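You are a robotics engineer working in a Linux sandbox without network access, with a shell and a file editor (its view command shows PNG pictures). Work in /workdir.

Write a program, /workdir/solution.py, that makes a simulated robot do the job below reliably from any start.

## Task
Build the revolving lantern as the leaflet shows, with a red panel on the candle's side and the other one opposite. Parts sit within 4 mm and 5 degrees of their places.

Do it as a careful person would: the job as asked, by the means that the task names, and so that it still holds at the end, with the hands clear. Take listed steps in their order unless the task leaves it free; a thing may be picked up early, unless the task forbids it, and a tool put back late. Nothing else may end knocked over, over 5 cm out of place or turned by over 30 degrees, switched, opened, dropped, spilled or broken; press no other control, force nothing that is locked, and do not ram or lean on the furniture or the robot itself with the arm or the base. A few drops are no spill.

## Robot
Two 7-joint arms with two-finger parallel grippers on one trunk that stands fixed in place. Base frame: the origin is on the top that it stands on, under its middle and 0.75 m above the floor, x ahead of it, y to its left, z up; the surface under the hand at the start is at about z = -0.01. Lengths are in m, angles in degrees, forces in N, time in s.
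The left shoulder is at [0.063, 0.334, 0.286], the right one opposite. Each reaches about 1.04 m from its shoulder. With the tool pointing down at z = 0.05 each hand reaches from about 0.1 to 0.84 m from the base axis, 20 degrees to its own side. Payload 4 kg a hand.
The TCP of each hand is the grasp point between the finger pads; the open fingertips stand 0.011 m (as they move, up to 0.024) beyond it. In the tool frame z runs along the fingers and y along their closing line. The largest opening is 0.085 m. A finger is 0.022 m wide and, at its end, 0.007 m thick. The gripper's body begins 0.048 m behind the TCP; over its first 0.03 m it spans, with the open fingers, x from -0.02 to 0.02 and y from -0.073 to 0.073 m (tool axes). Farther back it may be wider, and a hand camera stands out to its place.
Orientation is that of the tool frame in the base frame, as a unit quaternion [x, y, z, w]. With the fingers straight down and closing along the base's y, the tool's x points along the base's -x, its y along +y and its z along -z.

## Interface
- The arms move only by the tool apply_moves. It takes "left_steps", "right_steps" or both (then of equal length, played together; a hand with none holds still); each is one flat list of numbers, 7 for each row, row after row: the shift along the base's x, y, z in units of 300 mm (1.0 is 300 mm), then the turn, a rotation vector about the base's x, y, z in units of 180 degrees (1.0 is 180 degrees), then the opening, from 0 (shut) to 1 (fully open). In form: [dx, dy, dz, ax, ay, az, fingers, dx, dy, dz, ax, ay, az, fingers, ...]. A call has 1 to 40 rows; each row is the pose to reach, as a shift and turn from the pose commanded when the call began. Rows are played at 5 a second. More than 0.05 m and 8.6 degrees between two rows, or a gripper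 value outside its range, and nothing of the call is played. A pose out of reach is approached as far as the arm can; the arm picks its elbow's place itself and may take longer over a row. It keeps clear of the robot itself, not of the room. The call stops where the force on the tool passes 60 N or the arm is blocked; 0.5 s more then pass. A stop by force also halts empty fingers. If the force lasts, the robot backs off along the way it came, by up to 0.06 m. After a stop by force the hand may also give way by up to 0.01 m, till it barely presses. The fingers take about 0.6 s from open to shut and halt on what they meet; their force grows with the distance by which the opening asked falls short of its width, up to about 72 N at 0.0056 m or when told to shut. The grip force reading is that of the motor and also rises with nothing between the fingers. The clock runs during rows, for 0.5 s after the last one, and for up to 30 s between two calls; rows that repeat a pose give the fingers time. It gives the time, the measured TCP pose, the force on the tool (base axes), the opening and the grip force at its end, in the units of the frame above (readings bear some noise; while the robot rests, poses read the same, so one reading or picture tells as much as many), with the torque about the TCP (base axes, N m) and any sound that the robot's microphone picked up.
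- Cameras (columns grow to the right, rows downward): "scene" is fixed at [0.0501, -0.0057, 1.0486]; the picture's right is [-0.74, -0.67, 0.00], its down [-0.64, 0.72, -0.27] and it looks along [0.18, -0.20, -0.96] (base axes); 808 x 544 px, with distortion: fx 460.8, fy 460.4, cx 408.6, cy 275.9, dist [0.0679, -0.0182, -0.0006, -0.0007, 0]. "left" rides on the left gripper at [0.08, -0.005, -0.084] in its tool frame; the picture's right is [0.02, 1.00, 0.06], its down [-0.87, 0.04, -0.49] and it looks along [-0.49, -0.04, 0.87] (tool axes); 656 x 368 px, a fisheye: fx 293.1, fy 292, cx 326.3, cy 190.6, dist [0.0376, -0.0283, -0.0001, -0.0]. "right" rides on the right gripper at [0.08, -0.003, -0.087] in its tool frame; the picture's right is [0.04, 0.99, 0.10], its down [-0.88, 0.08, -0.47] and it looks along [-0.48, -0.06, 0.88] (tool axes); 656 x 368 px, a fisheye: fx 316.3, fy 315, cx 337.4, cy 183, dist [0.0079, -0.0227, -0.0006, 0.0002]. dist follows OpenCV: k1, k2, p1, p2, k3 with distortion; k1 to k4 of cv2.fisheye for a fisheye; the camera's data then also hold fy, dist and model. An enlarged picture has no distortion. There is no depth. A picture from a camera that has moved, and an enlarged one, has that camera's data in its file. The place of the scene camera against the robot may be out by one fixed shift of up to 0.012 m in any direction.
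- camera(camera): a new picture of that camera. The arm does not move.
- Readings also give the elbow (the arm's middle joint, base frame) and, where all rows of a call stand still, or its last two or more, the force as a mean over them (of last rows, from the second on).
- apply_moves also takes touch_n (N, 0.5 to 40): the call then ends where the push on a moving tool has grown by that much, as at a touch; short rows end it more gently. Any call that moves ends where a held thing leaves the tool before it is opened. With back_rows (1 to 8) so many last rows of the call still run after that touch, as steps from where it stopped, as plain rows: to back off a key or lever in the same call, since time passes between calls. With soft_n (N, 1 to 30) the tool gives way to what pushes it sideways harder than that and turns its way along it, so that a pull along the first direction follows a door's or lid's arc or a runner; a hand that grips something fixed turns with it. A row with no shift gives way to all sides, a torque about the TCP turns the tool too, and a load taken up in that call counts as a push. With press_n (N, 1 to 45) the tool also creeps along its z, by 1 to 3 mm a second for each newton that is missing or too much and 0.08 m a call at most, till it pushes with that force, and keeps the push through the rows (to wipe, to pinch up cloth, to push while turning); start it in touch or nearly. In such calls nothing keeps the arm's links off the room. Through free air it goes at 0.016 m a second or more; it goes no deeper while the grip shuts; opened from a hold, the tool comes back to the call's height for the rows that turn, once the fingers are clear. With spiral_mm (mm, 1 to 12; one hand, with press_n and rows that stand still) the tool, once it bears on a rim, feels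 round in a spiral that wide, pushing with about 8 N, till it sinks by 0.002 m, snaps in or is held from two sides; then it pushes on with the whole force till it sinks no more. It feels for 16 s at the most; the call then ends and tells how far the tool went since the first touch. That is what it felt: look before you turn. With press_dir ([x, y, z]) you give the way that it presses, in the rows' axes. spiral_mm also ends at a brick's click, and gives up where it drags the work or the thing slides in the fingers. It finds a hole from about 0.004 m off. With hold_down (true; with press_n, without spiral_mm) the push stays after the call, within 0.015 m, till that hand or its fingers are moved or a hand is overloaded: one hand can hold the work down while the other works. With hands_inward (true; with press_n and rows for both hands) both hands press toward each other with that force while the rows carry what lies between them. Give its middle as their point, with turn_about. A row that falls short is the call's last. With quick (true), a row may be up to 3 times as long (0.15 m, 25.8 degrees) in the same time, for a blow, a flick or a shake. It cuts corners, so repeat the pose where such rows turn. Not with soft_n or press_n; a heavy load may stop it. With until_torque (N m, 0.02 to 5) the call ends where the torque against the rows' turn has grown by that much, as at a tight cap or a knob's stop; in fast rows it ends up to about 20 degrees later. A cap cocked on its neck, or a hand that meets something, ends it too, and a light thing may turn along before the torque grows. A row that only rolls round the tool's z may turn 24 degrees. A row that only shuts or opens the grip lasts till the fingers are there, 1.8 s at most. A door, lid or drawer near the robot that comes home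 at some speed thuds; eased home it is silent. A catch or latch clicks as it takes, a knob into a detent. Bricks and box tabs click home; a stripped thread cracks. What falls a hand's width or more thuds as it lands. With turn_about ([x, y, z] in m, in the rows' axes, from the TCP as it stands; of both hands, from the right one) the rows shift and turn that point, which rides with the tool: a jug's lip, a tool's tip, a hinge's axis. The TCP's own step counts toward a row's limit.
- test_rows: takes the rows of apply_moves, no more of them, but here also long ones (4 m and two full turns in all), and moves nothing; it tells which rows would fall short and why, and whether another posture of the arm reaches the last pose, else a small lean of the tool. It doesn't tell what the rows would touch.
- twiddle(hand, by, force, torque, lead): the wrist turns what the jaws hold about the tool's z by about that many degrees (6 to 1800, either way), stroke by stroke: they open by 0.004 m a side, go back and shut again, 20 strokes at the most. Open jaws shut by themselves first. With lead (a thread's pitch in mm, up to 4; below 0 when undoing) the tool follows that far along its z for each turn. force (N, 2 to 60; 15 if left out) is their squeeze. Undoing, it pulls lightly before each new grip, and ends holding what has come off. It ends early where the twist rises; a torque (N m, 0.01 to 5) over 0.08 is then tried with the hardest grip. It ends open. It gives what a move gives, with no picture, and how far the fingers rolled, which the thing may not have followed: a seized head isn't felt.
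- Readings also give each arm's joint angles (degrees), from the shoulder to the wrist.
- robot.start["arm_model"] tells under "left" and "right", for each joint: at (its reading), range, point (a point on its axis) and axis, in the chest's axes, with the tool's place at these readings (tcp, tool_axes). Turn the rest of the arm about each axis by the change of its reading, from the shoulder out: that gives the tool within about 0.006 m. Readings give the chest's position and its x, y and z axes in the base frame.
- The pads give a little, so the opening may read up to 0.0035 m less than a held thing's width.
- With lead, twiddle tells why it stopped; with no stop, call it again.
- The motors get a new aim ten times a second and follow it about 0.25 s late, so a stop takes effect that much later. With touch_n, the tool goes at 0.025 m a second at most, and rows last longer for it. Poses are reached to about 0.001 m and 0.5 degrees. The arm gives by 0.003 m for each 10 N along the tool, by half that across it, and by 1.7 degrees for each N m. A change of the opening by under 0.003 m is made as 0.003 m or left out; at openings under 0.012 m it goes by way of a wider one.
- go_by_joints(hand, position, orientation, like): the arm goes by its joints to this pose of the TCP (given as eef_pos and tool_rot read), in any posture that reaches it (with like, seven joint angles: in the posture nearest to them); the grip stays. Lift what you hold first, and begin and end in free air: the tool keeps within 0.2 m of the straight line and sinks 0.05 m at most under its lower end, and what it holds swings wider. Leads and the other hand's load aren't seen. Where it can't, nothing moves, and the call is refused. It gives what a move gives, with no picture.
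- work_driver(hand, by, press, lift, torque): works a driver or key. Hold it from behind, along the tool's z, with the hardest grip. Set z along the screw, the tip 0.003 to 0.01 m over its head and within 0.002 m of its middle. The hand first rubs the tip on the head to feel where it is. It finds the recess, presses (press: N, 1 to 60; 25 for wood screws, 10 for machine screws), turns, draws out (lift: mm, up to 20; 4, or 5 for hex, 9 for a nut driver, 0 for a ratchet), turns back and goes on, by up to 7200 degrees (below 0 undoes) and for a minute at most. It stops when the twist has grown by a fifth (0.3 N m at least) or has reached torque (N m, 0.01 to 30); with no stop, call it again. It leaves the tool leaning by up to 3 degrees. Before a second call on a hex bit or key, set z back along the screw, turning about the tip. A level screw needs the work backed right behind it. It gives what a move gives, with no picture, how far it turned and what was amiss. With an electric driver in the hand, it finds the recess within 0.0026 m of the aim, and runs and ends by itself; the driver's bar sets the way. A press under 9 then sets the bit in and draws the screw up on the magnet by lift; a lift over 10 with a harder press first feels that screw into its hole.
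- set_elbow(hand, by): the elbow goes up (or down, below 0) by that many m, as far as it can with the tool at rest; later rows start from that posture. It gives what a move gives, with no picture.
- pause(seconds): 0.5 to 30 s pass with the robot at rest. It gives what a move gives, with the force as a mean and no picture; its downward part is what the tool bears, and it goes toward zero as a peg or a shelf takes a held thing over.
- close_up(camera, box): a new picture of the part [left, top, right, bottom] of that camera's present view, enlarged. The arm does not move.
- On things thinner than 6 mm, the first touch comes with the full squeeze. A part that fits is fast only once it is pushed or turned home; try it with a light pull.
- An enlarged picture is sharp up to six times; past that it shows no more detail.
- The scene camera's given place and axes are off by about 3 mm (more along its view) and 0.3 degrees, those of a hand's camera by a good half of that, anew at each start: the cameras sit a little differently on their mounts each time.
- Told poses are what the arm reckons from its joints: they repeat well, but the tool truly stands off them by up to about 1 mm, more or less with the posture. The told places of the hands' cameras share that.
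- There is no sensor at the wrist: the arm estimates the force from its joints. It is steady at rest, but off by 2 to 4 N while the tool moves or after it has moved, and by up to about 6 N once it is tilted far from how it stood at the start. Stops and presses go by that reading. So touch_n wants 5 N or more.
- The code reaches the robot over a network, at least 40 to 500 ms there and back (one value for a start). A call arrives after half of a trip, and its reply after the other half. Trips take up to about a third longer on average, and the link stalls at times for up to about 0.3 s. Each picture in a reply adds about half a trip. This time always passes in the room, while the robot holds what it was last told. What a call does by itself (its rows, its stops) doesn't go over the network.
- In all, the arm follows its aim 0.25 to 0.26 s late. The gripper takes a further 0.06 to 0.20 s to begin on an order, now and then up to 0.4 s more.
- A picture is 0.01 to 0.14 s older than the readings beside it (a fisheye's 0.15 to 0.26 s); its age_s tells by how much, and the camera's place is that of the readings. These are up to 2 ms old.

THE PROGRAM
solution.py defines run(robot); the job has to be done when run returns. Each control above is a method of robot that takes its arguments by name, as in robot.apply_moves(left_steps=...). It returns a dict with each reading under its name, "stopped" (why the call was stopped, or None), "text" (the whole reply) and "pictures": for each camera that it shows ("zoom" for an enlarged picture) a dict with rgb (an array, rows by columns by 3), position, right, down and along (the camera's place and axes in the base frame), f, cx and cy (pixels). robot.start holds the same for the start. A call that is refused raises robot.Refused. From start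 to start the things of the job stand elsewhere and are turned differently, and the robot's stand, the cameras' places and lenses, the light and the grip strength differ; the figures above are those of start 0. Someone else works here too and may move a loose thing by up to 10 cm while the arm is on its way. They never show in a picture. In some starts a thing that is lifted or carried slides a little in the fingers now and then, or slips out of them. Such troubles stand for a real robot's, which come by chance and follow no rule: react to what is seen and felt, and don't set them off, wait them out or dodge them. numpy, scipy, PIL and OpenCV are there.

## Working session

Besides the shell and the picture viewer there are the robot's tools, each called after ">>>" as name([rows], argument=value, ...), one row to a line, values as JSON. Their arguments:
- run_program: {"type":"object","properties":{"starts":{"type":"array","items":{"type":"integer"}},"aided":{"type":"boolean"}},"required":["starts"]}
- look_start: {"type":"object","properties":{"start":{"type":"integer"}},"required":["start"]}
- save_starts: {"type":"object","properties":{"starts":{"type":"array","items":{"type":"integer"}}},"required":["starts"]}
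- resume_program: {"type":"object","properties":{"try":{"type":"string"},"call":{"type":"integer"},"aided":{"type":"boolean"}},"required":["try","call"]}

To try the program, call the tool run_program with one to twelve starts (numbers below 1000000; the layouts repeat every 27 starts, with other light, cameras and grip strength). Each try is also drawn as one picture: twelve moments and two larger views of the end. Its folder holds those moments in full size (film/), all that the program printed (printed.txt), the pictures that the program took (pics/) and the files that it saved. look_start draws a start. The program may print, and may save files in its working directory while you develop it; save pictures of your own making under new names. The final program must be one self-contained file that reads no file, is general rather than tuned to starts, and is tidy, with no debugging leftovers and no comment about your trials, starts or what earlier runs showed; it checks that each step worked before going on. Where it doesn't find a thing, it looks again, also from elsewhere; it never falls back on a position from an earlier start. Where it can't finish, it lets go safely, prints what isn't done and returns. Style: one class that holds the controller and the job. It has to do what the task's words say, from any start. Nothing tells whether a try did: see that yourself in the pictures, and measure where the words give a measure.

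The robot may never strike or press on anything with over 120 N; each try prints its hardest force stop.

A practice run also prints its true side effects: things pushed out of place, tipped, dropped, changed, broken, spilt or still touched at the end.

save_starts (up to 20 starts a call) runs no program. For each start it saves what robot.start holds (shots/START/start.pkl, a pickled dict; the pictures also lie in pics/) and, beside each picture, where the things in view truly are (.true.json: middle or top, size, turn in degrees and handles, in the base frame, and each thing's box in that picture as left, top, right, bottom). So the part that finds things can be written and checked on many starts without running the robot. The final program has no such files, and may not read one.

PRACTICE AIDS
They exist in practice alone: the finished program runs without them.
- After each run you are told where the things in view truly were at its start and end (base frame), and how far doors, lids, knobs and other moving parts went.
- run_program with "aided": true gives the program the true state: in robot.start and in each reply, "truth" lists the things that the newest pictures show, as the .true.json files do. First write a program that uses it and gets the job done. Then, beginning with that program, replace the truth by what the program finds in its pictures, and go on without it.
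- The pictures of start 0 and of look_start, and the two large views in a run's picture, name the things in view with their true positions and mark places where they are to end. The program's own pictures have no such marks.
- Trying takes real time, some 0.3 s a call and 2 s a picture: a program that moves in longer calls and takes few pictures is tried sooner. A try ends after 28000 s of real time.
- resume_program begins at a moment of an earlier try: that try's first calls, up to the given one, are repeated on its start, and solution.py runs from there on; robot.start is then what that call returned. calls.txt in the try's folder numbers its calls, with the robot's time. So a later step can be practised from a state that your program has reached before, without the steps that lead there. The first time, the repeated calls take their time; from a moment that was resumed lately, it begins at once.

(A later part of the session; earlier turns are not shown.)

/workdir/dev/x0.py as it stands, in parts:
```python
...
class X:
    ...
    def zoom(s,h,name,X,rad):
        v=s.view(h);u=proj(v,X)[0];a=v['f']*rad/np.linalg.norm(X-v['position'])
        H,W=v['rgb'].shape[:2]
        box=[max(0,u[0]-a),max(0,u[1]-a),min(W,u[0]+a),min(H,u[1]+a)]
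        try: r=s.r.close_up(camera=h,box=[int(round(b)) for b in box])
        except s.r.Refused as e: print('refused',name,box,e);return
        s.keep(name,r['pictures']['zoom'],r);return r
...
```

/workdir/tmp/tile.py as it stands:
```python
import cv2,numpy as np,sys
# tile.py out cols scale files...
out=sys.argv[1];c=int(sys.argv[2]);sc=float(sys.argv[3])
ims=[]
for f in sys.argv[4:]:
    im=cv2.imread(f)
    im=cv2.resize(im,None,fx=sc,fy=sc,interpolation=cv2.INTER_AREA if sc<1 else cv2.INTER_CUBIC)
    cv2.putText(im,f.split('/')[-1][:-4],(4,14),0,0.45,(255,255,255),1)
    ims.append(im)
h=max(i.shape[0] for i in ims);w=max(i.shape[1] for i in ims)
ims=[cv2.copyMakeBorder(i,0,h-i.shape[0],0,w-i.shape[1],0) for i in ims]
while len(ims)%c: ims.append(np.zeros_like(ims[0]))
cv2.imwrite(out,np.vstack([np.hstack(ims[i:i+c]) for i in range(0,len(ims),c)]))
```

View /workdir/tmp/a.png

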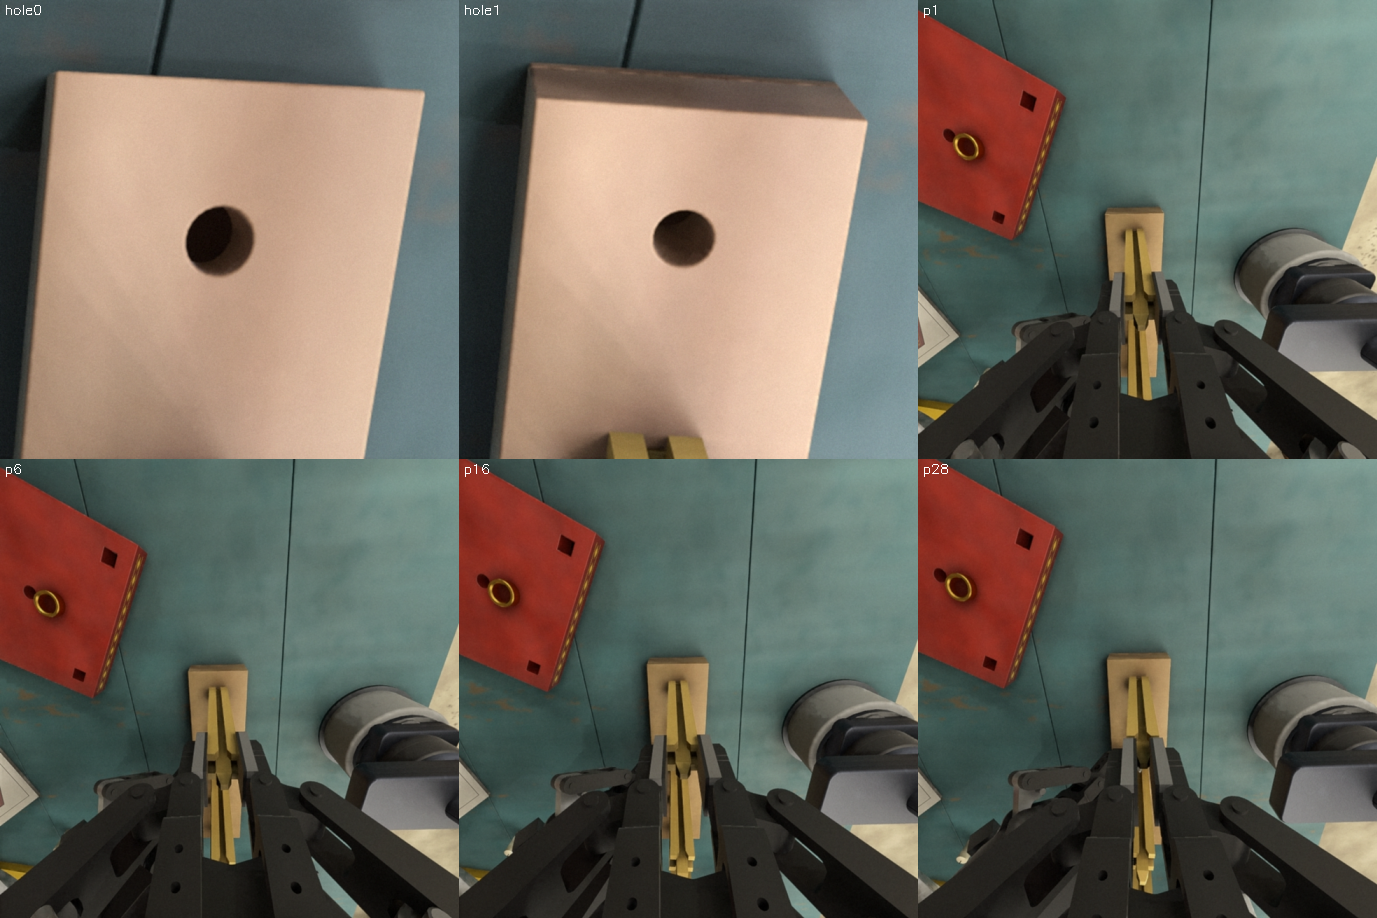

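```bash
cd /workdir
sed -n '1,13p' runs/010_start4/calls.txt; cat dev/x0.py dev/ik0.py > solution.py; cat >> solution.py <<'E'
def run(robot):
    x=X(robot);h='right';x.op[h]=0;x.op['left']=0
    c=np.array([0.197,-0.025,0.02]);u=np.array([np.cos(np.radians(82)),np.sin(np.radians(82)),0]);n=np.array([u[1],-u[0],0])
    k=[0]
    def rep(tag):
        r=x.zoom('left',f'g{k[0]:02d}',c,0.02);k[0]+=1
        print(tag,x.st['time_s'],x.st[h+'_eef_pos'],x.st[h+'_force'],x.st[h+'_wrist_torque'],x.st[h+'_gripper_width'],x.st['left_force'],[(u['centre'][2],u['yaw'],u['tilt']) for u in r['truth'] if 'post rack' in u['name'] or np.linalg.norm((u['centre']-c)[:2])<0.02])
    def rows(L,**kw):
        r=robot.apply_moves(right_steps=[float(v) for d,a in L for v in (*(np.array(d)/300),*(np.array(a)/180),0)],**kw);x.st.update(r)
        if r['stopped']: print(r['stopped'])
    rep('start')
    rows([((0,0,1.5),(0,0,0)),((0,0,3),(0,0,0))]);rep('pull')
    x.st.update(robot.pause(seconds=15));rep('wait')
    for a in (3,3,4,-10,-5,-5,10):
        rows([((0,0,0),(0,0,a*i/3)) for i in (1,2,3)]);rep(f'twist{a}')
    piv=[0,0,-0.13]
    for a in (1,1,-2,-1,-1,2):
        rows([((0,0,0),n*a*i/3) for i in (1,2,3)],turn_about=piv);rep(f'rock{a}')
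    for j in range(3):
        rows([((0,0,i/40),n*2*np.sin(i*np.pi/4)) for i in range(1,41)],turn_about=piv);rep('rocking')
    for j in range(3):
        rows([((0,0,i/40),(0,0,8*np.sin(i*np.pi/4))) for i in range(1,41)]);rep('twisting')
E
```

```text
1 6.5 s go_by_joints
2 8.0 s apply_moves
3 9.8 s apply_moves
4 13.4 s go_by_joints
5 17.1 s go_by_joints
6 18.4 s apply_moves
7 19.4 s apply_moves
8 21.2 s apply_moves
9 23.2 s apply_moves
10 24.9 s apply_moves
11 26.7 s apply_moves
12 27.5 s apply_moves
13 27.6 s close_up
```

>>> resume_program(try="010_start4", call=12, aided=true)

```text
start 4: the program ran to its end; ended at 114 s after 46 calls; force stops 0; side effects: feast post rack is still touched; feast post is still touched; picture: runs/012_start4/film.png
truly, at the start (base frame, m): lantern base middle [0.319, -0.163, 0.011], turned -105.0 degrees; lantern post middle [0.226, 0.184, 0.074], turned -6.0 degrees; lantern post middle [0.219, 0.132, 0.074], turned 82.0 degrees; lantern post middle [0.197, -0.025, 0.074], turned 82.0 degrees; lantern post middle [0.211, 0.079, 0.074], turned 85.0 degrees; spindle middle [0.204, 0.027, 0.045], turned 96.0 degrees; short candle middle [0.275, 0.339, 0.007], turned 38.0 degrees; fish drum middle [0.345, 0.255, 0.019], turned 35.0 degrees; red panel middle [0.284, -0.351, 0.052], turned 69.0 degrees; yellow panel middle [0.322, -0.366, 0.052], turned 69.0 degrees; yellow panel middle [0.363, -0.382, 0.052], turned 69.0 degrees; red panel middle [0.402, -0.397, 0.052], turned 69.0 degrees; lantern crown middle [0.372, -0.619, 0.012], turned -81.0 degrees; panel rack middle [0.343, -0.374, 0.003], turned -111.0 degrees; leaflet middle [0.601, -0.178, 0.122], turned -100.0 degrees; post rack middle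 [0.211, 0.079, 0.005], turned -98.0 degrees
truly, at the end (base frame, m): lantern base middle [0.319, -0.163, 0.011], turned -105.0 degrees; lantern post middle [0.227, 0.187, 0.075], turned -7.0 degrees; lantern post middle [0.22, 0.135, 0.075], turned 82.0 degrees; lantern post middle [0.197, -0.022, 0.079], turned 82.0 degrees; lantern post middle [0.212, 0.082, 0.075], turned 85.0 degrees; spindle middle [0.204, 0.03, 0.046], turned 96.0 degrees; short candle middle [0.275, 0.339, 0.007], turned 38.0 degrees; fish drum middle [0.345, 0.255, 0.019], turned 35.0 degrees; red panel middle [0.284, -0.351, 0.052], turned 69.0 degrees; yellow panel middle [0.322, -0.366, 0.052], turned 69.0 degrees; yellow panel middle [0.363, -0.382, 0.052], turned 69.0 degrees; red panel middle [0.402, -0.397, 0.052], turned 69.0 degrees; lantern crown middle [0.372, -0.619, 0.012], turned -81.0 degrees; post rack middle [0.211, 0.083, 0.006], turned -98.0 degrees; stack of craft paper middle [0.531, 0.31, -0.003], turned -128.0 degrees; panel rack middle [0.343, -0.374, 0.003], turned -111.0 degrees
[0.9, -3.2, -6.9] [-0.35, -0.43, -0.92] 0.0192 [-4.6, 3.4, 26.4] [(0.075, 85.0, 0), (0.005, -95.0, 0)]
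twist4 48.5 [0.2006, -0.0263, 0.1414] [3.3, -3.9, -6.9] [-0.31, -0.3, -1.31] 0.0196 [-7.6, 5.7, 27.0] [(0.076, 88.0, 0), (0.005, -92.0, 0)]
twist-10 49.9 [0.1971, -0.0244, 0.1416] [-1.5, 1.2, -7.1] [-0.37, -0.06, 0.62] 0.0192 [-3.5, 2.1, 24.9] [(0.076, 82.0, 0), (0.005, -98.0, 0)]
twist-5 51.2 [0.1962, -0.0238, 0.142] [-5.0, 4.5, -7.3] [-0.4, -0.01, 0.82] 0.0192 [-0.5, 0.9, 23.6] [(0.076, 79.0, 1), (0.006, -101.0, 1)]
twist-5 52.5 [0.1955, -0.0231, 0.1427] [-5.4, 7.2, -7.8] [-0.45, 0.29, 1.02] 0.0192 [1.4, -2.9, 23.4] [(0.077, 75.0, 2), (0.006, -105.0, 2)]
twist10 53.8 [0.1977, -0.0256, 0.1422] [-3.8, 1.4, -6.3] [-0.36, -0.39, -0.31] 0.0192 [-1.9, 0.3, 24.5] [(0.076, 82.0, 1), (0.006, -98.0, 1)]
rock1 55.1 [0.1974, -0.0256, 0.1421] [-2.7, 4.5, -5.5] [-0.6, -0.46, -0.23] 0.0192 [-2.0, 0.3, 24.6] [(0.076, 82.0, 1), (0.006, -98.0, 1)]
rock1 56.4 [0.1974, -0.0262, 0.1426] [-2.2, 6.4, -5.1] [-0.78, -0.31, -0.11] 0.0188 [-2.0, -0.7, 24.6] [(0.076, 82.0, 1), (0.006, -98.0, 1)]
rock-2 57.7 [0.1968, -0.0258, 0.142] [-4.5, -1.1, -4.9] [0.18, -0.27, -0.23] 0.0188 [-2.1, -0.4, 25.2] [(0.076, 82.0, 1), (0.005, -98.0, 0)]
rock-1 59.0 [0.197, -0.0246, 0.1422] [-3.0, -5.1, -3.8] [0.5, -0.34, -0.19] 0.0188 [-2.2, 0.2, 24.4] [(0.076, 82.0, 0), (0.005, -98.0, 0)]
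rock-1 60.3 [0.1976, -0.0239, 0.1423] [-3.7, -6.4, -3.2] [0.38, -0.35, 0.1] 0.0188 [-2.3, 1.2, 23.8] [(0.076, 82.0, 1), (0.005, -98.0, 1)]
rock2 61.6 [0.1973, -0.0242, 0.1423] [-3.0, 2.6, -4.5] [-0.66, -0.07, -0.16] 0.0188 [-2.3, 1.2, 24.3] [(0.076, 82.0, 0), (0.005, -98.0, 0)]
rocking 70.3 [0.197, -0.0245, 0.1427] [-2.5, 4.3, -5.4] [-0.74, -0.15, -0.21] 0.0188 [-3.4, 0.4, 25.1] [(0.077, 82.0, 0), (0.005, -98.0, 0)]
rocking 79.0 [0.1979, -0.0245, 0.1436] [-1.1, 3.2, -10.9] [-0.8, -0.01, 0.11] 0.0188 [-2.7, 2.2, 25.3] [(0.077, 82.0, 0), (0.005, -98.0, 0)]
rocking 87.7 [0.1978, -0.024, 0.1443] [-1.9, 3.0, -8.4] [-0.78, -0.12, -0.2] 0.0188 [-3.5, 3.2, 24.8] [(0.078, 82.0, 1), (0.006, -98.0, 1)]
twisting 96.4 [0.1981, -0.0257, 0.1456] [-0.1, -2.7, -5.8] [0.12, 0.4, -0.48] 0.0192 [-2.0, -0.6, 24.6] [(0.078, 82.0, 1), (0.006, -99.0, 1)]
twisting 105.1 [0.1978, -0.0253, 0.1468] [-4.5, -2.3, -5.6] [-0.06, -0.3, -0.24] 0.0192 [-3.9, -0.7, 25.1] [(0.079, 82.0, 1), (0.006, -98.0, 1)]
twisting 113.8 [0.1979, -0.0254, 0.1477] [-0.7, 0.0, -7.9] [-0.19, -0.05, -0.38] 0.0192 [-4.1, 0.0, 24.7] [(0.079, 82.0, 1), (0.006, -98.0, 1)]
```

```bash
cd /workdir && head -5 runs/012_start4/printed.txt; D=runs/012_start4; python3 tmp/tile.py tmp/a.png 4 0.55 $D/g00.png $D/g01.png $D/g02.png $D/g09.png $D/g15.png $D/g16.png $D/g18.png $D/g21.png
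```

```text
start 27.5 [0.1965, -0.0251, 0.1401] [-2.8, -1.0, 1.5] [-0.03, -0.38, 0.11] 0.0188 [-3.7, 3.3, 24.7] [(0.074, 82.0, 0), (0.005, -98.0, 0)]
pull 28.9 [0.1968, -0.0252, 0.1402] [-2.4, -0.2, -8.2] [-0.38, -0.07, 0.0] 0.0188 [-3.6, 3.3, 24.8] [(0.074, 82.0, 0), (0.005, -98.0, 0)]
wait 44.6 [0.1972, -0.0252, 0.1412] [-2.0, -2.2, -6.7] [-0.38, -0.04, -0.02] 0.0188 [-3.6, 3.1, 24.7] [(0.075, 82.0, 0), (0.005, -98.0, 0)]
twist3 45.9 [0.199, -0.0259, 0.1412] [-0.3, -2.8, -7.3] [-0.26, -0.14, -0.88] 0.0192 [-2.7, 2.8, 24.6] [(0.075, 83.0, 0), (0.005, -97.0, 0)]
twist3 47.2 [0.1996, -0.0265, 0.1413] [0.9, -3.2, -6.9] [-0.35, -0.43, -0.92] 0.0192 [-4.6, 3.4, 26.4] [(0.075, 85.0, 0), (0.005, -95.0, 0)]
```

View /workdir/tmp/a.png

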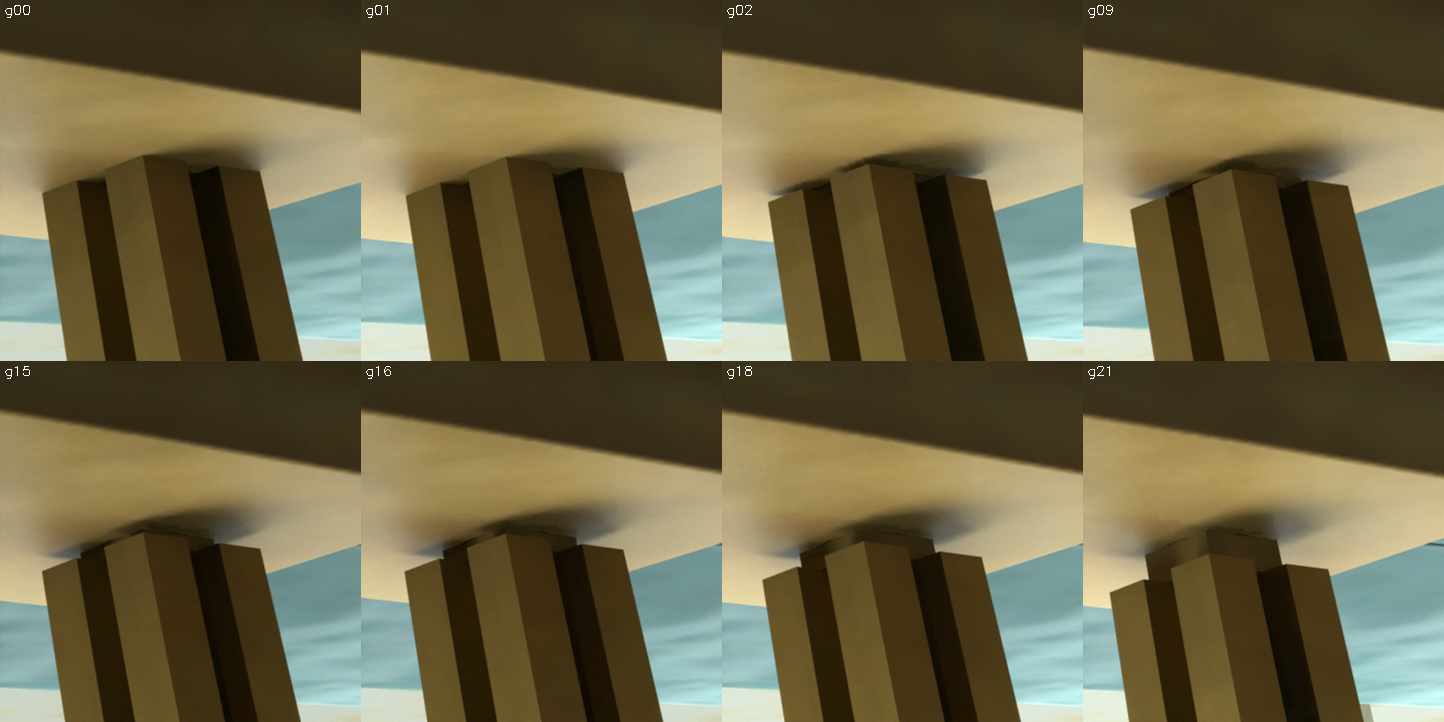

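```bash
cd /workdir && ls dev runs && cat dev/x0.py dev/ik0.py
```

```text
dev:
a_geom.py
b_models.py
c_vision.py
ik0.py
lib.py
x0.py

runs:
002_start1
003_start7
004_start1
005_start1
006_start4
007_start4
008_start1
009_start1
009_start3
009_start4
010_start3
010_start4
011_start8
012_start4
import numpy as np, cv2, json, pickle, time
from scipy.spatial.transform import Rotation as Rot
def down(yaw=0,tilt=0,roll=0):
    return Rot.from_euler('z',yaw,degrees=True).as_matrix()@np.diag([-1.,1,-1])@Rot.from_euler('y',tilt,degrees=True).as_matrix()@Rot.from_euler('x',roll,degrees=True).as_matrix()
def proj(p,X):
    X=np.atleast_2d(X)-p['position'];c=X@np.array([p['right'],p['down'],p['along']]).T
    if p.get('model')=='fisheye':
        r=np.hypot(c[:,0],c[:,1]);th=np.arctan2(r,c[:,2]);k=p['dist']
        d=th*(1+k[0]*th**2+k[1]*th**4+k[2]*th**6+k[3]*th**8)/np.maximum(r,1e-9)
        x,y=c[:,0]*d,c[:,1]*d
    else:
        x,y=c[:,0]/c[:,2],c[:,1]/c[:,2]
        if 'dist' in p:
            k=p['dist'];r2=x*x+y*y;g=1+k[0]*r2+k[1]*r2**2+k[4]*r2**3
            x,y=x*g+2*k[2]*x*y+k[3]*(r2+2*x*x),y*g+k[2]*(r2+2*y*y)+2*k[3]*x*y
    return np.c_[p['f']*x+p['cx'],p.get('fy',p['f'])*y+p['cy']]
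class X:
    def __init__(s,robot):
        s.r=robot;s.st=dict(robot.start);s.op={h:min(1.,s.st[h+'_gripper_width']/0.085) for h in('left','right')};s.log={}
        s.cam={}
        pics=dict(robot.start.get('pictures',{}))
        for h in('left','right','scene'):
            if h not in pics: pics[h]=robot.camera(camera=h)['pictures'][h]
        s.scene=pics['scene']
        for h in('left','right'):
            p=pics[h];t,R=s.pose(h)
            s.cam[h]=(R.T@(p['position']-t),R.T@np.array([p['right'],p['down'],p['along']]).T,p)
    def truth(s,name,T=None):
        return [t for t in (T or s.r.start['truth']) if t['name']==name]
    def pose(s,h):
        return np.array(s.st[h+'_eef_pos']),Rot.from_quat(s.st[h+'_tool_rot']).as_matrix()
    def move(s,h,pos=None,R=None,op=None,step=0.04,hold=0,quiet=False,**kw):
        t,R0=s.pose(h)
        d=np.zeros(3) if pos is None else np.array(pos)-t
        rv=np.zeros(3) if R is None else Rot.from_matrix(R@R0.T).as_rotvec()
        if op is not None: s.op[h]=op/0.085
        n=max(1,int(np.ceil(max(np.linalg.norm(d)/step,np.degrees(np.linalg.norm(rv))/8))))
        rows=[[*(d*min(1,i/n)/0.3),*(rv*min(1,i/n)/np.pi),s.op[h]] for i in range(1,n+1+hold)]
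        t0=time.time()
        r=s.r.apply_moves(**{h+'_steps':[float(v) for row in rows for v in row]},**kw)
        s.st.update(r)
        t1,R1=s.pose(h)
        if not quiet: print(h,'t',r['time_s'],'at',t1,'err',np.round((t1-t-d)*1000,1),np.round(np.degrees(Rot.from_matrix(R1@(Rot.from_rotvec(rv).as_matrix()@R0).T).as_rotvec()),2),r['stopped'],'F',r[h+'_force'],'w',r[h+'_gripper_width'],r[h+'_gripper_force'],'q',r[h+'_joint angles'],list(r['pictures']),round(time.time()-t0,1))
        return r
    def view(s,h):
        if h=='scene': return s.scene
        t,R=s.pose(h);c,A,p=s.cam[h];A=R@A
        return dict(p,position=t+R@c,right=A[:,0],down=A[:,1],along=A[:,2])
    def keep(s,name,p,r):
        cv2.imwrite(name+'.png',p['rgb'][:,:,::-1])
        s.log[name]=dict({k:v for k,v in p.items() if k!='rgb'},truth=r.get('truth'),left=s.pose('left'),right_=s.pose('right'))
        pickle.dump(s.log,open('log.pkl','wb'))
    def pic(s,h,name):
        r=s.r.camera(camera=h);s.keep(name,r['pictures'][h],r);return r
    def zoom(s,h,name,X,rad):
        v=s.view(h);u=proj(v,X)[0];a=v['f']*rad/np.linalg.norm(X-v['position'])
        H,W=v['rgb'].shape[:2]
        box=[max(0,u[0]-a),max(0,u[1]-a),min(W,u[0]+a),min(H,u[1]+a)]
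        try: r=s.r.close_up(camera=h,box=[int(round(b)) for b in box])
        except s.r.Refused as e: print('refused',name,box,e);return
        s.keep(name,r['pictures']['zoom'],r);return r
    def lookpose(s,h,X,dist,R):
        c,A,p=s.cam[h]
        return np.array(X)-R@(c+dist*A[:,2]),R
SIGN={'left':np.array([-1,1,1,1,1,1,1.]),'right':np.array([1,1,-1,1,-1,1,-1.])}
SIDE={'left':1,'right':-1}
def rz(a): c,s=np.cos(a),np.sin(a);return np.array([[c,-s,0],[s,c,0],[0,0,1.]])
def ry(a): c,s=np.cos(a),np.sin(a);return np.array([[c,0,s],[0,1.,0],[-s,0,c]])
def ik(h,p,R,sw=0):
    L1,L2,L3=0.4208,0.3144,0.3095;sd=SIDE[h]
    W0=np.array(p)-L3*R[:,2]-[0.06,0.33*sd,0.2857];W=W0
    for it in range(3):
        d=np.linalg.norm(W);u=W/d
        a4=np.arccos(np.clip((d*d-L1*L1-L2*L2)/(2*L1*L2),-1,1))
        n=np.cross([0,0,1],u);n/=np.linalg.norm(n);n=Rot.from_rotvec(u*sw).apply(n)
        e=Rot.from_rotvec(-n*np.arctan2(L2*np.sin(a4),L1+L2*np.cos(a4))).apply(u)
        R3=np.c_[np.cross(n,e),n,e]
        a1,a2,a3=Rot.from_matrix(R3).as_euler('ZYZ')
        if abs(a3)>2.6: a1,a2,a3=a1-np.pi*np.sign(a1),-a2,a3-np.pi*np.sign(a3)
        W=W0-sd*(0.0118*rz(a1)[:,1]-0.0131*n)
    a5,a6,a7=Rot.from_matrix((R3@ry(a4)).T@R@rz(np.pi)).as_euler('ZYZ')
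    return np.degrees([a1,a2,a3,a4,a5,a6,a7])*SIGN[h]
def goj(x,h,p,R,sw=0):
    q=ik(h,p,R,sw);t0=x.st['time_s'];w0=time.time()
    r=x.r.go_by_joints(hand=h,position=[float(v) for v in p],orientation=[float(v) for v in Rot.from_matrix(R).as_quat()],like=[float(v) for v in q]);x.st.update(r)
    print('goj',h,np.round(q,1),r[h+'_joint angles'],np.round((r[h+'_eef_pos']-np.array(p))*1000,1),r['stopped'],round(r['time_s']-t0,1),round(time.time()-w0,1))
```

```bash
cd /workdir && cat dev/a_geom.py dev/b_models.py dev/c_vision.py dev/lib.py
```

```text
"""Builds the revolving lantern: spindle and candle, drum, posts, panels, crown.

Every part has a small model of edges and solids. The hand cameras find a part by its colour,
and fitting the model's edges to an enlarged picture gives its pose, on the table or in the hand.
"""
import itertools

import cv2
import numpy as np
from scipy.spatial.transform import Rotation

MM = 0.001
DEG = np.pi / 180
HANDS = ("left", "right")
OTHER = {"left": "right", "right": "left"}
QUADRANTS = ((1, 1), (-1, 1), (-1, -1), (1, -1))


# ---------------------------------------------------------------- poses (4 x 4 matrices)

def shift(x=0.0, y=0.0, z=0.0):
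    pose = np.eye(4)
    pose[:3, 3] = x, y, z
    return pose


def turn(axis, angle):
    """A turn about the axis "x", "y" or "z"."""
    i, j = {"x": (1, 2), "y": (2, 0), "z": (0, 1)}[axis]
    pose = np.eye(4)
    pose[i, i] = pose[j, j] = np.cos(angle)
    pose[j, i] = np.sin(angle)
    pose[i, j] = -pose[j, i]
    return pose


def inverse(pose):
    back = np.eye(4)
    back[:3, :3] = pose[:3, :3].T
    back[:3, 3] = -pose[:3, 3] @ pose[:3, :3]
    return back


def apply(pose, points):
    return np.asarray(points) @ pose[:3, :3].T + pose[:3, 3]


def nudged(pose, step):
    """The pose shifted by step[:3] and turned about its own origin by step[3:], in base axes."""
    moved = pose.copy()
    moved[:3, :3] = Rotation.from_rotvec(step[3:]).as_matrix() @ pose[:3, :3]
    moved[:3, 3] += step[:3]
    return moved


def step_between(start, end):
    spin = Rotation.from_matrix(end[:3, :3] @ start[:3, :3].T).as_rotvec()
    return np.r_[end[:3, 3] - start[:3, 3], spin]


def heading(pose):
    return np.arctan2(pose[1, 0], pose[0, 0])


def lean(pose):
    """The angle between the pose's z and the z of the frame that it is given in."""
    return np.arccos(np.clip(pose[2, 2], -1, 1))


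def unit(vectors):
    return vectors / np.maximum(np.linalg.norm(vectors, axis=-1, keepdims=True), 1e-12)


def ramp(value, zero, one):
    return np.clip((value - zero) / (one - zero), 0, 1)


# ---------------------------------------------------------------- models of the parts (mm)
# An edge point is (x, y, z, its direction, radius); with a radius it stands for the outline of a
# rod round that line. A solid is (its middle, its half sizes, 1 for an upright cylinder or 0 for a box).

def line(start, end, pitch=3.0, radius=0.0):
    start, end = np.array(start, float), np.array(end, float)
    count = max(2, int(np.linalg.norm(end - start) / pitch))
    places = start + (end - start) * (np.arange(count)[:, None] + 0.75) / (count + 0.5)
    return np.c_[places, np.tile([*unit(end - start), radius], (count, 1))]


def rectangle(half_x, half_y, z, x=0, y=0, pitch=3.0):
    corners = [(x + i * half_x, y + j * half_y, z) for i, j in QUADRANTS]
    return np.vstack([line(corners[k - 1], corners[k], pitch) for k in range(4)])


def uprights(half_x, half_y, low, high, pitch=3.0):
    return np.vstack([line((i * half_x, j * half_y, low), (i * half_x, j * half_y, high), pitch) for i, j in QUADRANTS])


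def circle(radius, z, x=0, pitch=1.5, rounding=0.0):
    angle = np.linspace(0, 2 * np.pi, int(2 * np.pi * radius / pitch), endpoint=False)
    cos, sin, one = np.cos(angle), np.sin(angle), np.ones_like(angle)
    return np.c_[x + (radius - rounding) * cos, (radius - rounding) * sin, (z - rounding) * one,
                 sin, -cos, 0 * one, rounding * one]


def rod(radius, low, high, pitch=1.5):
    return np.vstack([line((0, 0, low), (0, 0, high), pitch, side * radius) for side in (1, -1)])


def box(half_x, half_y, low, high, x=0, y=0):
    return [x, y, (low + high) / 2, half_x, half_y, (high - low) / 2, 0]


def cylinder(radius, low, high, x=0, y=0):
    return [x, y, (low + high) / 2, radius, radius, (high - low) / 2, 1]


def scaled(model, factor):
    return {**model, "edges": model["edges"] * (factor, factor, factor, 1, 1, 1, factor),
            "solids": model["solids"] * (*[factor] * 6, 1), "corners": model["corners"] * factor,
            "middle": model["middle"] * factor}


def make_model(edges, solids):
    solids = np.array(solids, float)
    low, high = (solids[:, :3] - solids[:, 3:6]).min(0), (solids[:, :3] + solids[:, 3:6]).max(0)
    return scaled({"edges": np.vstack(edges), "solids": solids, "middle": (low + high) / 2,
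                   "corners": np.array(list(itertools.product(*zip(low, high))))}, MM)


# ---------------------------------------------------------------- pictures

def make_view(picture, camera):
    """An undistorted picture with its camera's pose."""
    image = cv2.GaussianBlur(picture["rgb"].astype(np.float32), (0, 0), 0.9)
    return {"image": image, "camera": camera, "f": picture["f"],
            "centre": np.array([picture["cx"], picture["cy"]])}


def project(view, points):
    local = apply(inverse(view["camera"]), points)
    return local[..., :2] / np.maximum(local[..., 2:], MM) * view["f"] + view["centre"]


def in_frame(view, pixels, margin=3):
    return ((pixels > margin) & (pixels < np.array(view["image"].shape[1::-1]) - 1 - margin)).all(-1)


def hidden(points, eye, solids, shrink=0.15 * MM):
    """Which points the solids hide from the eye; all in one frame."""
    start = points[:, None] - solids[:, :3]
    ray = (eye - points)[:, None] + 1e-12
    half = solids[:, 3:6] - shrink
    ends = np.stack([(-half - start) / ray, (half - start) / ray])
    enter, leave = ends.min(0).max(-1), ends.max(0).min(-1)
    a = (ray[..., :2] ** 2).sum(-1)
    b = (ray[..., :2] * start[..., :2]).sum(-1)
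    root = np.sqrt(np.maximum(b * b - a * ((start[..., :2] ** 2).sum(-1) - half[:, 0] ** 2), 0))
    is_round = solids[:, 6] > 0
    enter = np.where(is_round, np.maximum(enter, (-b - root) / a), enter)
    leave = np.where(is_round, np.minimum(leave, (-b + root) / a), leave)
    return (np.maximum(enter, 0) < np.minimum(leave, 1)).any(1)


def in_sight(points, eye, bodies):
    """Which points none of the bodies, pairs of solids and pose, hides from the eye."""
    seen = np.ones(len(points), bool)
    for solids, pose in bodies:
        back = inverse(pose)
        seen[seen] = ~hidden(apply(back, points[seen]), apply(back, eye), solids)
    return seen


def visible_edges(model, pose, eye, bodies=()):
    """Points and directions, in the base frame, of the model's edges and outlines as the eye sees them."""
    points, along, radius = model["edges"][:, :3], model["edges"][:, 3:6], model["edges"][:, 6:7]
    to_eye = apply(inverse(pose), eye) - points
    to_eye -= (to_eye * along).sum(1, keepdims=True) * along
    sine = np.minimum(np.abs(radius) / np.linalg.norm(to_eye, axis=1, keepdims=True), 1)
    to_eye = unit(to_eye)
    points = points + np.abs(radius) * sine * to_eye + radius * np.sqrt(1 - sine ** 2) * np.cross(along, to_eye)
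    points = apply(pose, points)
    seen = in_sight(points, eye, [(model["solids"], pose), *bodies])
    return points[seen], along[seen] @ pose[:3, :3].T


def edges_in_view(view, model, pose, bodies):
    """The visible edge points, with their pixels and their normals in the picture."""
    points, along = visible_edges(model, pose, view["camera"][:3, 3], bodies)
    pixels = project(view, points)
    tangent = project(view, points + 0.1 * MM * along) - pixels
    depth = apply(inverse(view["camera"]), points)[:, 2]
    keep = in_frame(view, pixels) & (np.linalg.norm(tangent, axis=1) * depth > 0.008 * MM * view["f"])
    return points[keep], pixels[keep], unit(tangent[keep])[:, ::-1] * (1, -1)


def edge_maps(view, reach):
    """For eight directions, how near each pixel is to an edge of that direction: 1 on it, 0 at `reach` pixels."""
    if "edge_distance" not in view:
        dx = cv2.Sobel(view["image"], -1, 1, 0, scale=0.125)
        dy = cv2.Sobel(view["image"], -1, 0, 1, scale=0.125)
        xx, yy, xy = (dx * dx).sum(2), (dy * dy).sum(2), (dx * dy).sum(2)
        angle = 0.5 * np.arctan2(2 * xy, xx - yy)
        strength = np.sqrt(xx + yy)
        floor = max(2.0, 2.0 * np.percentile(strength, 40))
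        crest = cv2.Canny((50 * strength * np.cos(angle)).astype(np.int16),
                          (50 * strength * np.sin(angle)).astype(np.int16),
                          50 * floor, 90 * floor, L2gradient=True) > 0
        view["edge_distance"] = np.stack([
            cv2.distanceTransform((~(crest & (np.abs(np.cos(angle - k * np.pi / 8)) > 0.94))).astype(np.uint8),
                                  cv2.DIST_L2, 3) for k in range(8)])
    return np.maximum(1 - view["edge_distance"] / reach, 0)


def slide(view, model, poses, bodies, radius, axes=((1, 0, 0), (0, 1, 0)), keep=3):
    """Shifts each pose over a grid along two axes; gives those whose edges lie best on the picture's."""
    pixel = np.linalg.norm(apply(poses[0], model["middle"]) - view["camera"][:3, 3]) / view["f"]
    pitch = max(1.5 * pixel, radius / 14)
    maps = edge_maps(view, 1.5 + 1.2 * pitch / pixel)
    ticks = pitch * np.arange(-np.ceil(radius / pitch), np.ceil(radius / pitch) + 1)
    offsets = np.array(list(itertools.product(ticks, ticks))) @ np.array(axes, float)
    found = []
    for pose in poses:
        points, _, normals = edges_in_view(view, model, pose, bodies)
        if len(points) < 10:
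            continue
        some = np.linspace(0, len(points) - 1, min(len(points), 200)).astype(int)
        direction = np.rint(np.arctan2(normals[some, 1], normals[some, 0]) * 8 / np.pi).astype(int) % 8
        pixels = project(view, points[some] + offsets[:, None])
        inside = in_frame(view, pixels, 1)
        column, row = np.moveaxis(np.rint(pixels).astype(int) * inside[..., None], -1, 0)
        score = (maps[direction, row, column] * inside).mean(1).reshape(len(ticks), -1).astype(np.float32)
        for i in np.flatnonzero(score == cv2.dilate(score, np.ones((3, 3)))):
            found.append((score.flat[i], shift(*offsets[i]) @ pose))
    return [pose for _, pose in sorted(found, key=lambda pair: -pair[0])[:keep]]


def edge_offsets(view, pixels, normals, reach):
    """For each edge point, the way along its normal to the likeliest edge of the picture, and a weight."""
    across = np.arange(-np.ceil(reach) - 2, np.ceil(reach) + 3)
    profile = 0
    for aside in (-2, 0, 2):
        at = pixels[:, None] + across[:, None] * normals[:, None] + aside * (normals[:, None, ::-1] * (1, -1))
        profile = profile + cv2.remap(view["image"], at.astype(np.float32), None, cv2.INTER_LINEAR,
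                                      borderMode=cv2.BORDER_REPLICATE) / 3
    slope = np.linalg.norm(profile[:, 2:] - profile[:, :-2], axis=2) / 2
    before, here, after = slope[:, :-2], slope[:, 1:-1], slope[:, 2:]
    places = across[2:-2] + 0.5 * (after - before) / np.maximum(2 * here - before - after, 1e-6)
    crest = (here >= before) & (here > after) & (here > 1.5)
    merit = np.where(crest, np.sqrt(np.minimum(here, 25)) * np.exp(-1.5 * (across[2:-2] / reach) ** 2), 0)
    best = np.arange(len(pixels)), merit.argmax(1)
    return np.where(crest[best], places[best], 0), crest[best] * ramp(here[best], 1.0, 5.0)


def fit(view, model, pose, bodies, spread, expected=None, reach=5.0):
    """Fits the model's edges to the picture's, starting from `pose`.

    `spread` is how far shift (3), turn (3) and size (1) may be off the `expected` pose, as standard
    deviations or as a covariance. Gives the pose, the size against the model's, and the share of
    edge points that lie on an edge of the picture.
    """
    expected = pose if expected is None else expected
    spread = np.asarray(spread, float)
    stiffness = np.linalg.inv((np.diag(spread ** 2) if spread.ndim == 1 else spread) + 1e-12 * np.eye(7))
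    axes, size, share = view["camera"][:3, :3], 1.0, 0.0
    for span in (*np.geomspace(max(reach, 2.5), 2.5, 4), 2.0, 2.0):
        points, pixels, normals = edges_in_view(view, scaled(model, size), pose, bodies)
        if len(points) < 10:
            return pose, size, 0.0
        offset, weight = edge_offsets(view, pixels, normals, span)
        local = apply(inverse(view["camera"]), points)
        push = np.c_[normals, -(normals * local[:, :2]).sum(1) / local[:, 2]] @ axes.T * view["f"] / local[:, 2:]
        arm = points - pose[:3, 3]
        jacobian = np.c_[push, np.cross(arm, push), (arm * push).sum(1)]
        drift = np.r_[step_between(expected, pose), np.log(size)]
        step = np.zeros(7)
        for width in np.geomspace(span / 2, max(span / 6, 0.5), 5):
            trust = 0.5 * weight / (1 + ((offset - jacobian @ step) / width) ** 2) ** 2
            step = np.linalg.solve(jacobian.T @ (trust[:, None] * jacobian) + stiffness,
                                   jacobian.T @ (trust * offset) - stiffness @ drift)
        pose, size = nudged(pose, step[:6]), size * np.exp(step[6])
        share = np.mean(np.minimum(2 * weight, 1) * ramp(np.abs(offset - jacobian @ step), 1.6, 0.6))
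    return pose, size, share


import pickle,json,glob,os,sys,time
for _f in sorted(glob.glob('/workdir/dev/[a-z]_*.py')): exec(compile(open(_f).read(),_f,'exec'))
np.set_printoptions(precision=3,suppress=True,linewidth=170)
def campose(p):
    C=np.eye(4);C[:3,:3]=Rotation.from_matrix(np.array([p['right'],p['down'],p['along']]).T).as_matrix();C[:3,3]=p['position'];return C
def loadx(run,name):
    p=pickle.load(open(f'/workdir/runs/{run}/log.pkl','rb'))[name]
    p['rgb']=cv2.imread(f'/workdir/runs/{run}/{name}.png')[:,:,::-1]
    v=make_view(p,campose(p));v['raw']=p;v['rgb']=p['rgb'];return v
def draw(view,items,up=1):
    im=cv2.resize(np.ascontiguousarray(view['rgb'][:,:,::-1]),None,fx=up,fy=up,interpolation=cv2.INTER_CUBIC)
    for model,pose,bodies in items:
        pts,px,n=edges_in_view(view,model,pose,bodies)
        if not len(px): continue
        o,w=edge_offsets(view,px,n,2.0)
        for p,oo,ww in zip(px,o,w):
            cv2.circle(im,tuple(np.rint(((p+0.5)*up-0.5)*8).astype(int)),9,(0,255,0) if abs(oo)<1.1 and ww>0.25 else (255,0,255),-1,cv2.LINE_AA,3)
    return im
def rectify(view,plane,x0,x1,y0,y1,res):
    xs=np.arange(x0,x1,res);ys=np.arange(y1,y0,-res)
    X,Y=np.meshgrid(xs,ys)
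    px=project(view,apply(plane,np.dstack([X,Y,0*X])*MM))
    return cv2.remap(np.ascontiguousarray(view['rgb'][:,:,::-1]),px.astype(np.float32),None,cv2.INTER_CUBIC)
def scan(view,pose,k,a,b,thr=2.5):
    "edge places along the line a->b (nominal mm)"
    a=np.array(a,float);b=np.array(b,float)
    n=int(np.linalg.norm(np.diff(project(view,apply(pose,np.array([a,b])*MM*k)),axis=0))*4)
    P=a+(b-a)*np.linspace(0,1,n)[:,None];px=project(view,apply(pose,P*MM*k));t=unit(px[-1]-px[0])[::-1]*(1,-1)
    pr=np.mean([cv2.remap(view['image'],(px+s*t)[None].astype(np.float32),None,cv2.INTER_LINEAR)[0] for s in range(-3,4)],0)
    from scipy.ndimage import gaussian_filter1d as g
    s=np.linalg.norm(g(pr,2.5,axis=0,order=1),axis=1)*4;ax=np.argmax(abs(b-a))
    return ' '.join(f'{P[i,ax]:.2f}({s[i]:.0f})' for i in range(1,n-1) if s[i]>thr and s[i]>=s[i-1] and s[i]>s[i+1])
def tile(ims,c,sc=1):
    ims=[cv2.resize(i,None,fx=sc,fy=sc,interpolation=cv2.INTER_AREA) for i in ims]
    h=max(i.shape[0] for i in ims);w=max(i.shape[1] for i in ims)
    ims=[cv2.copyMakeBorder(i,0,h-i.shape[0],0,w-i.shape[1],0) for i in ims]
    while len(ims)%c: ims.append(np.zeros_like(ims[0]))
    return np.vstack([np.hstack(ims[i:i+c]) for i in range(0,len(ims),c)])
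```

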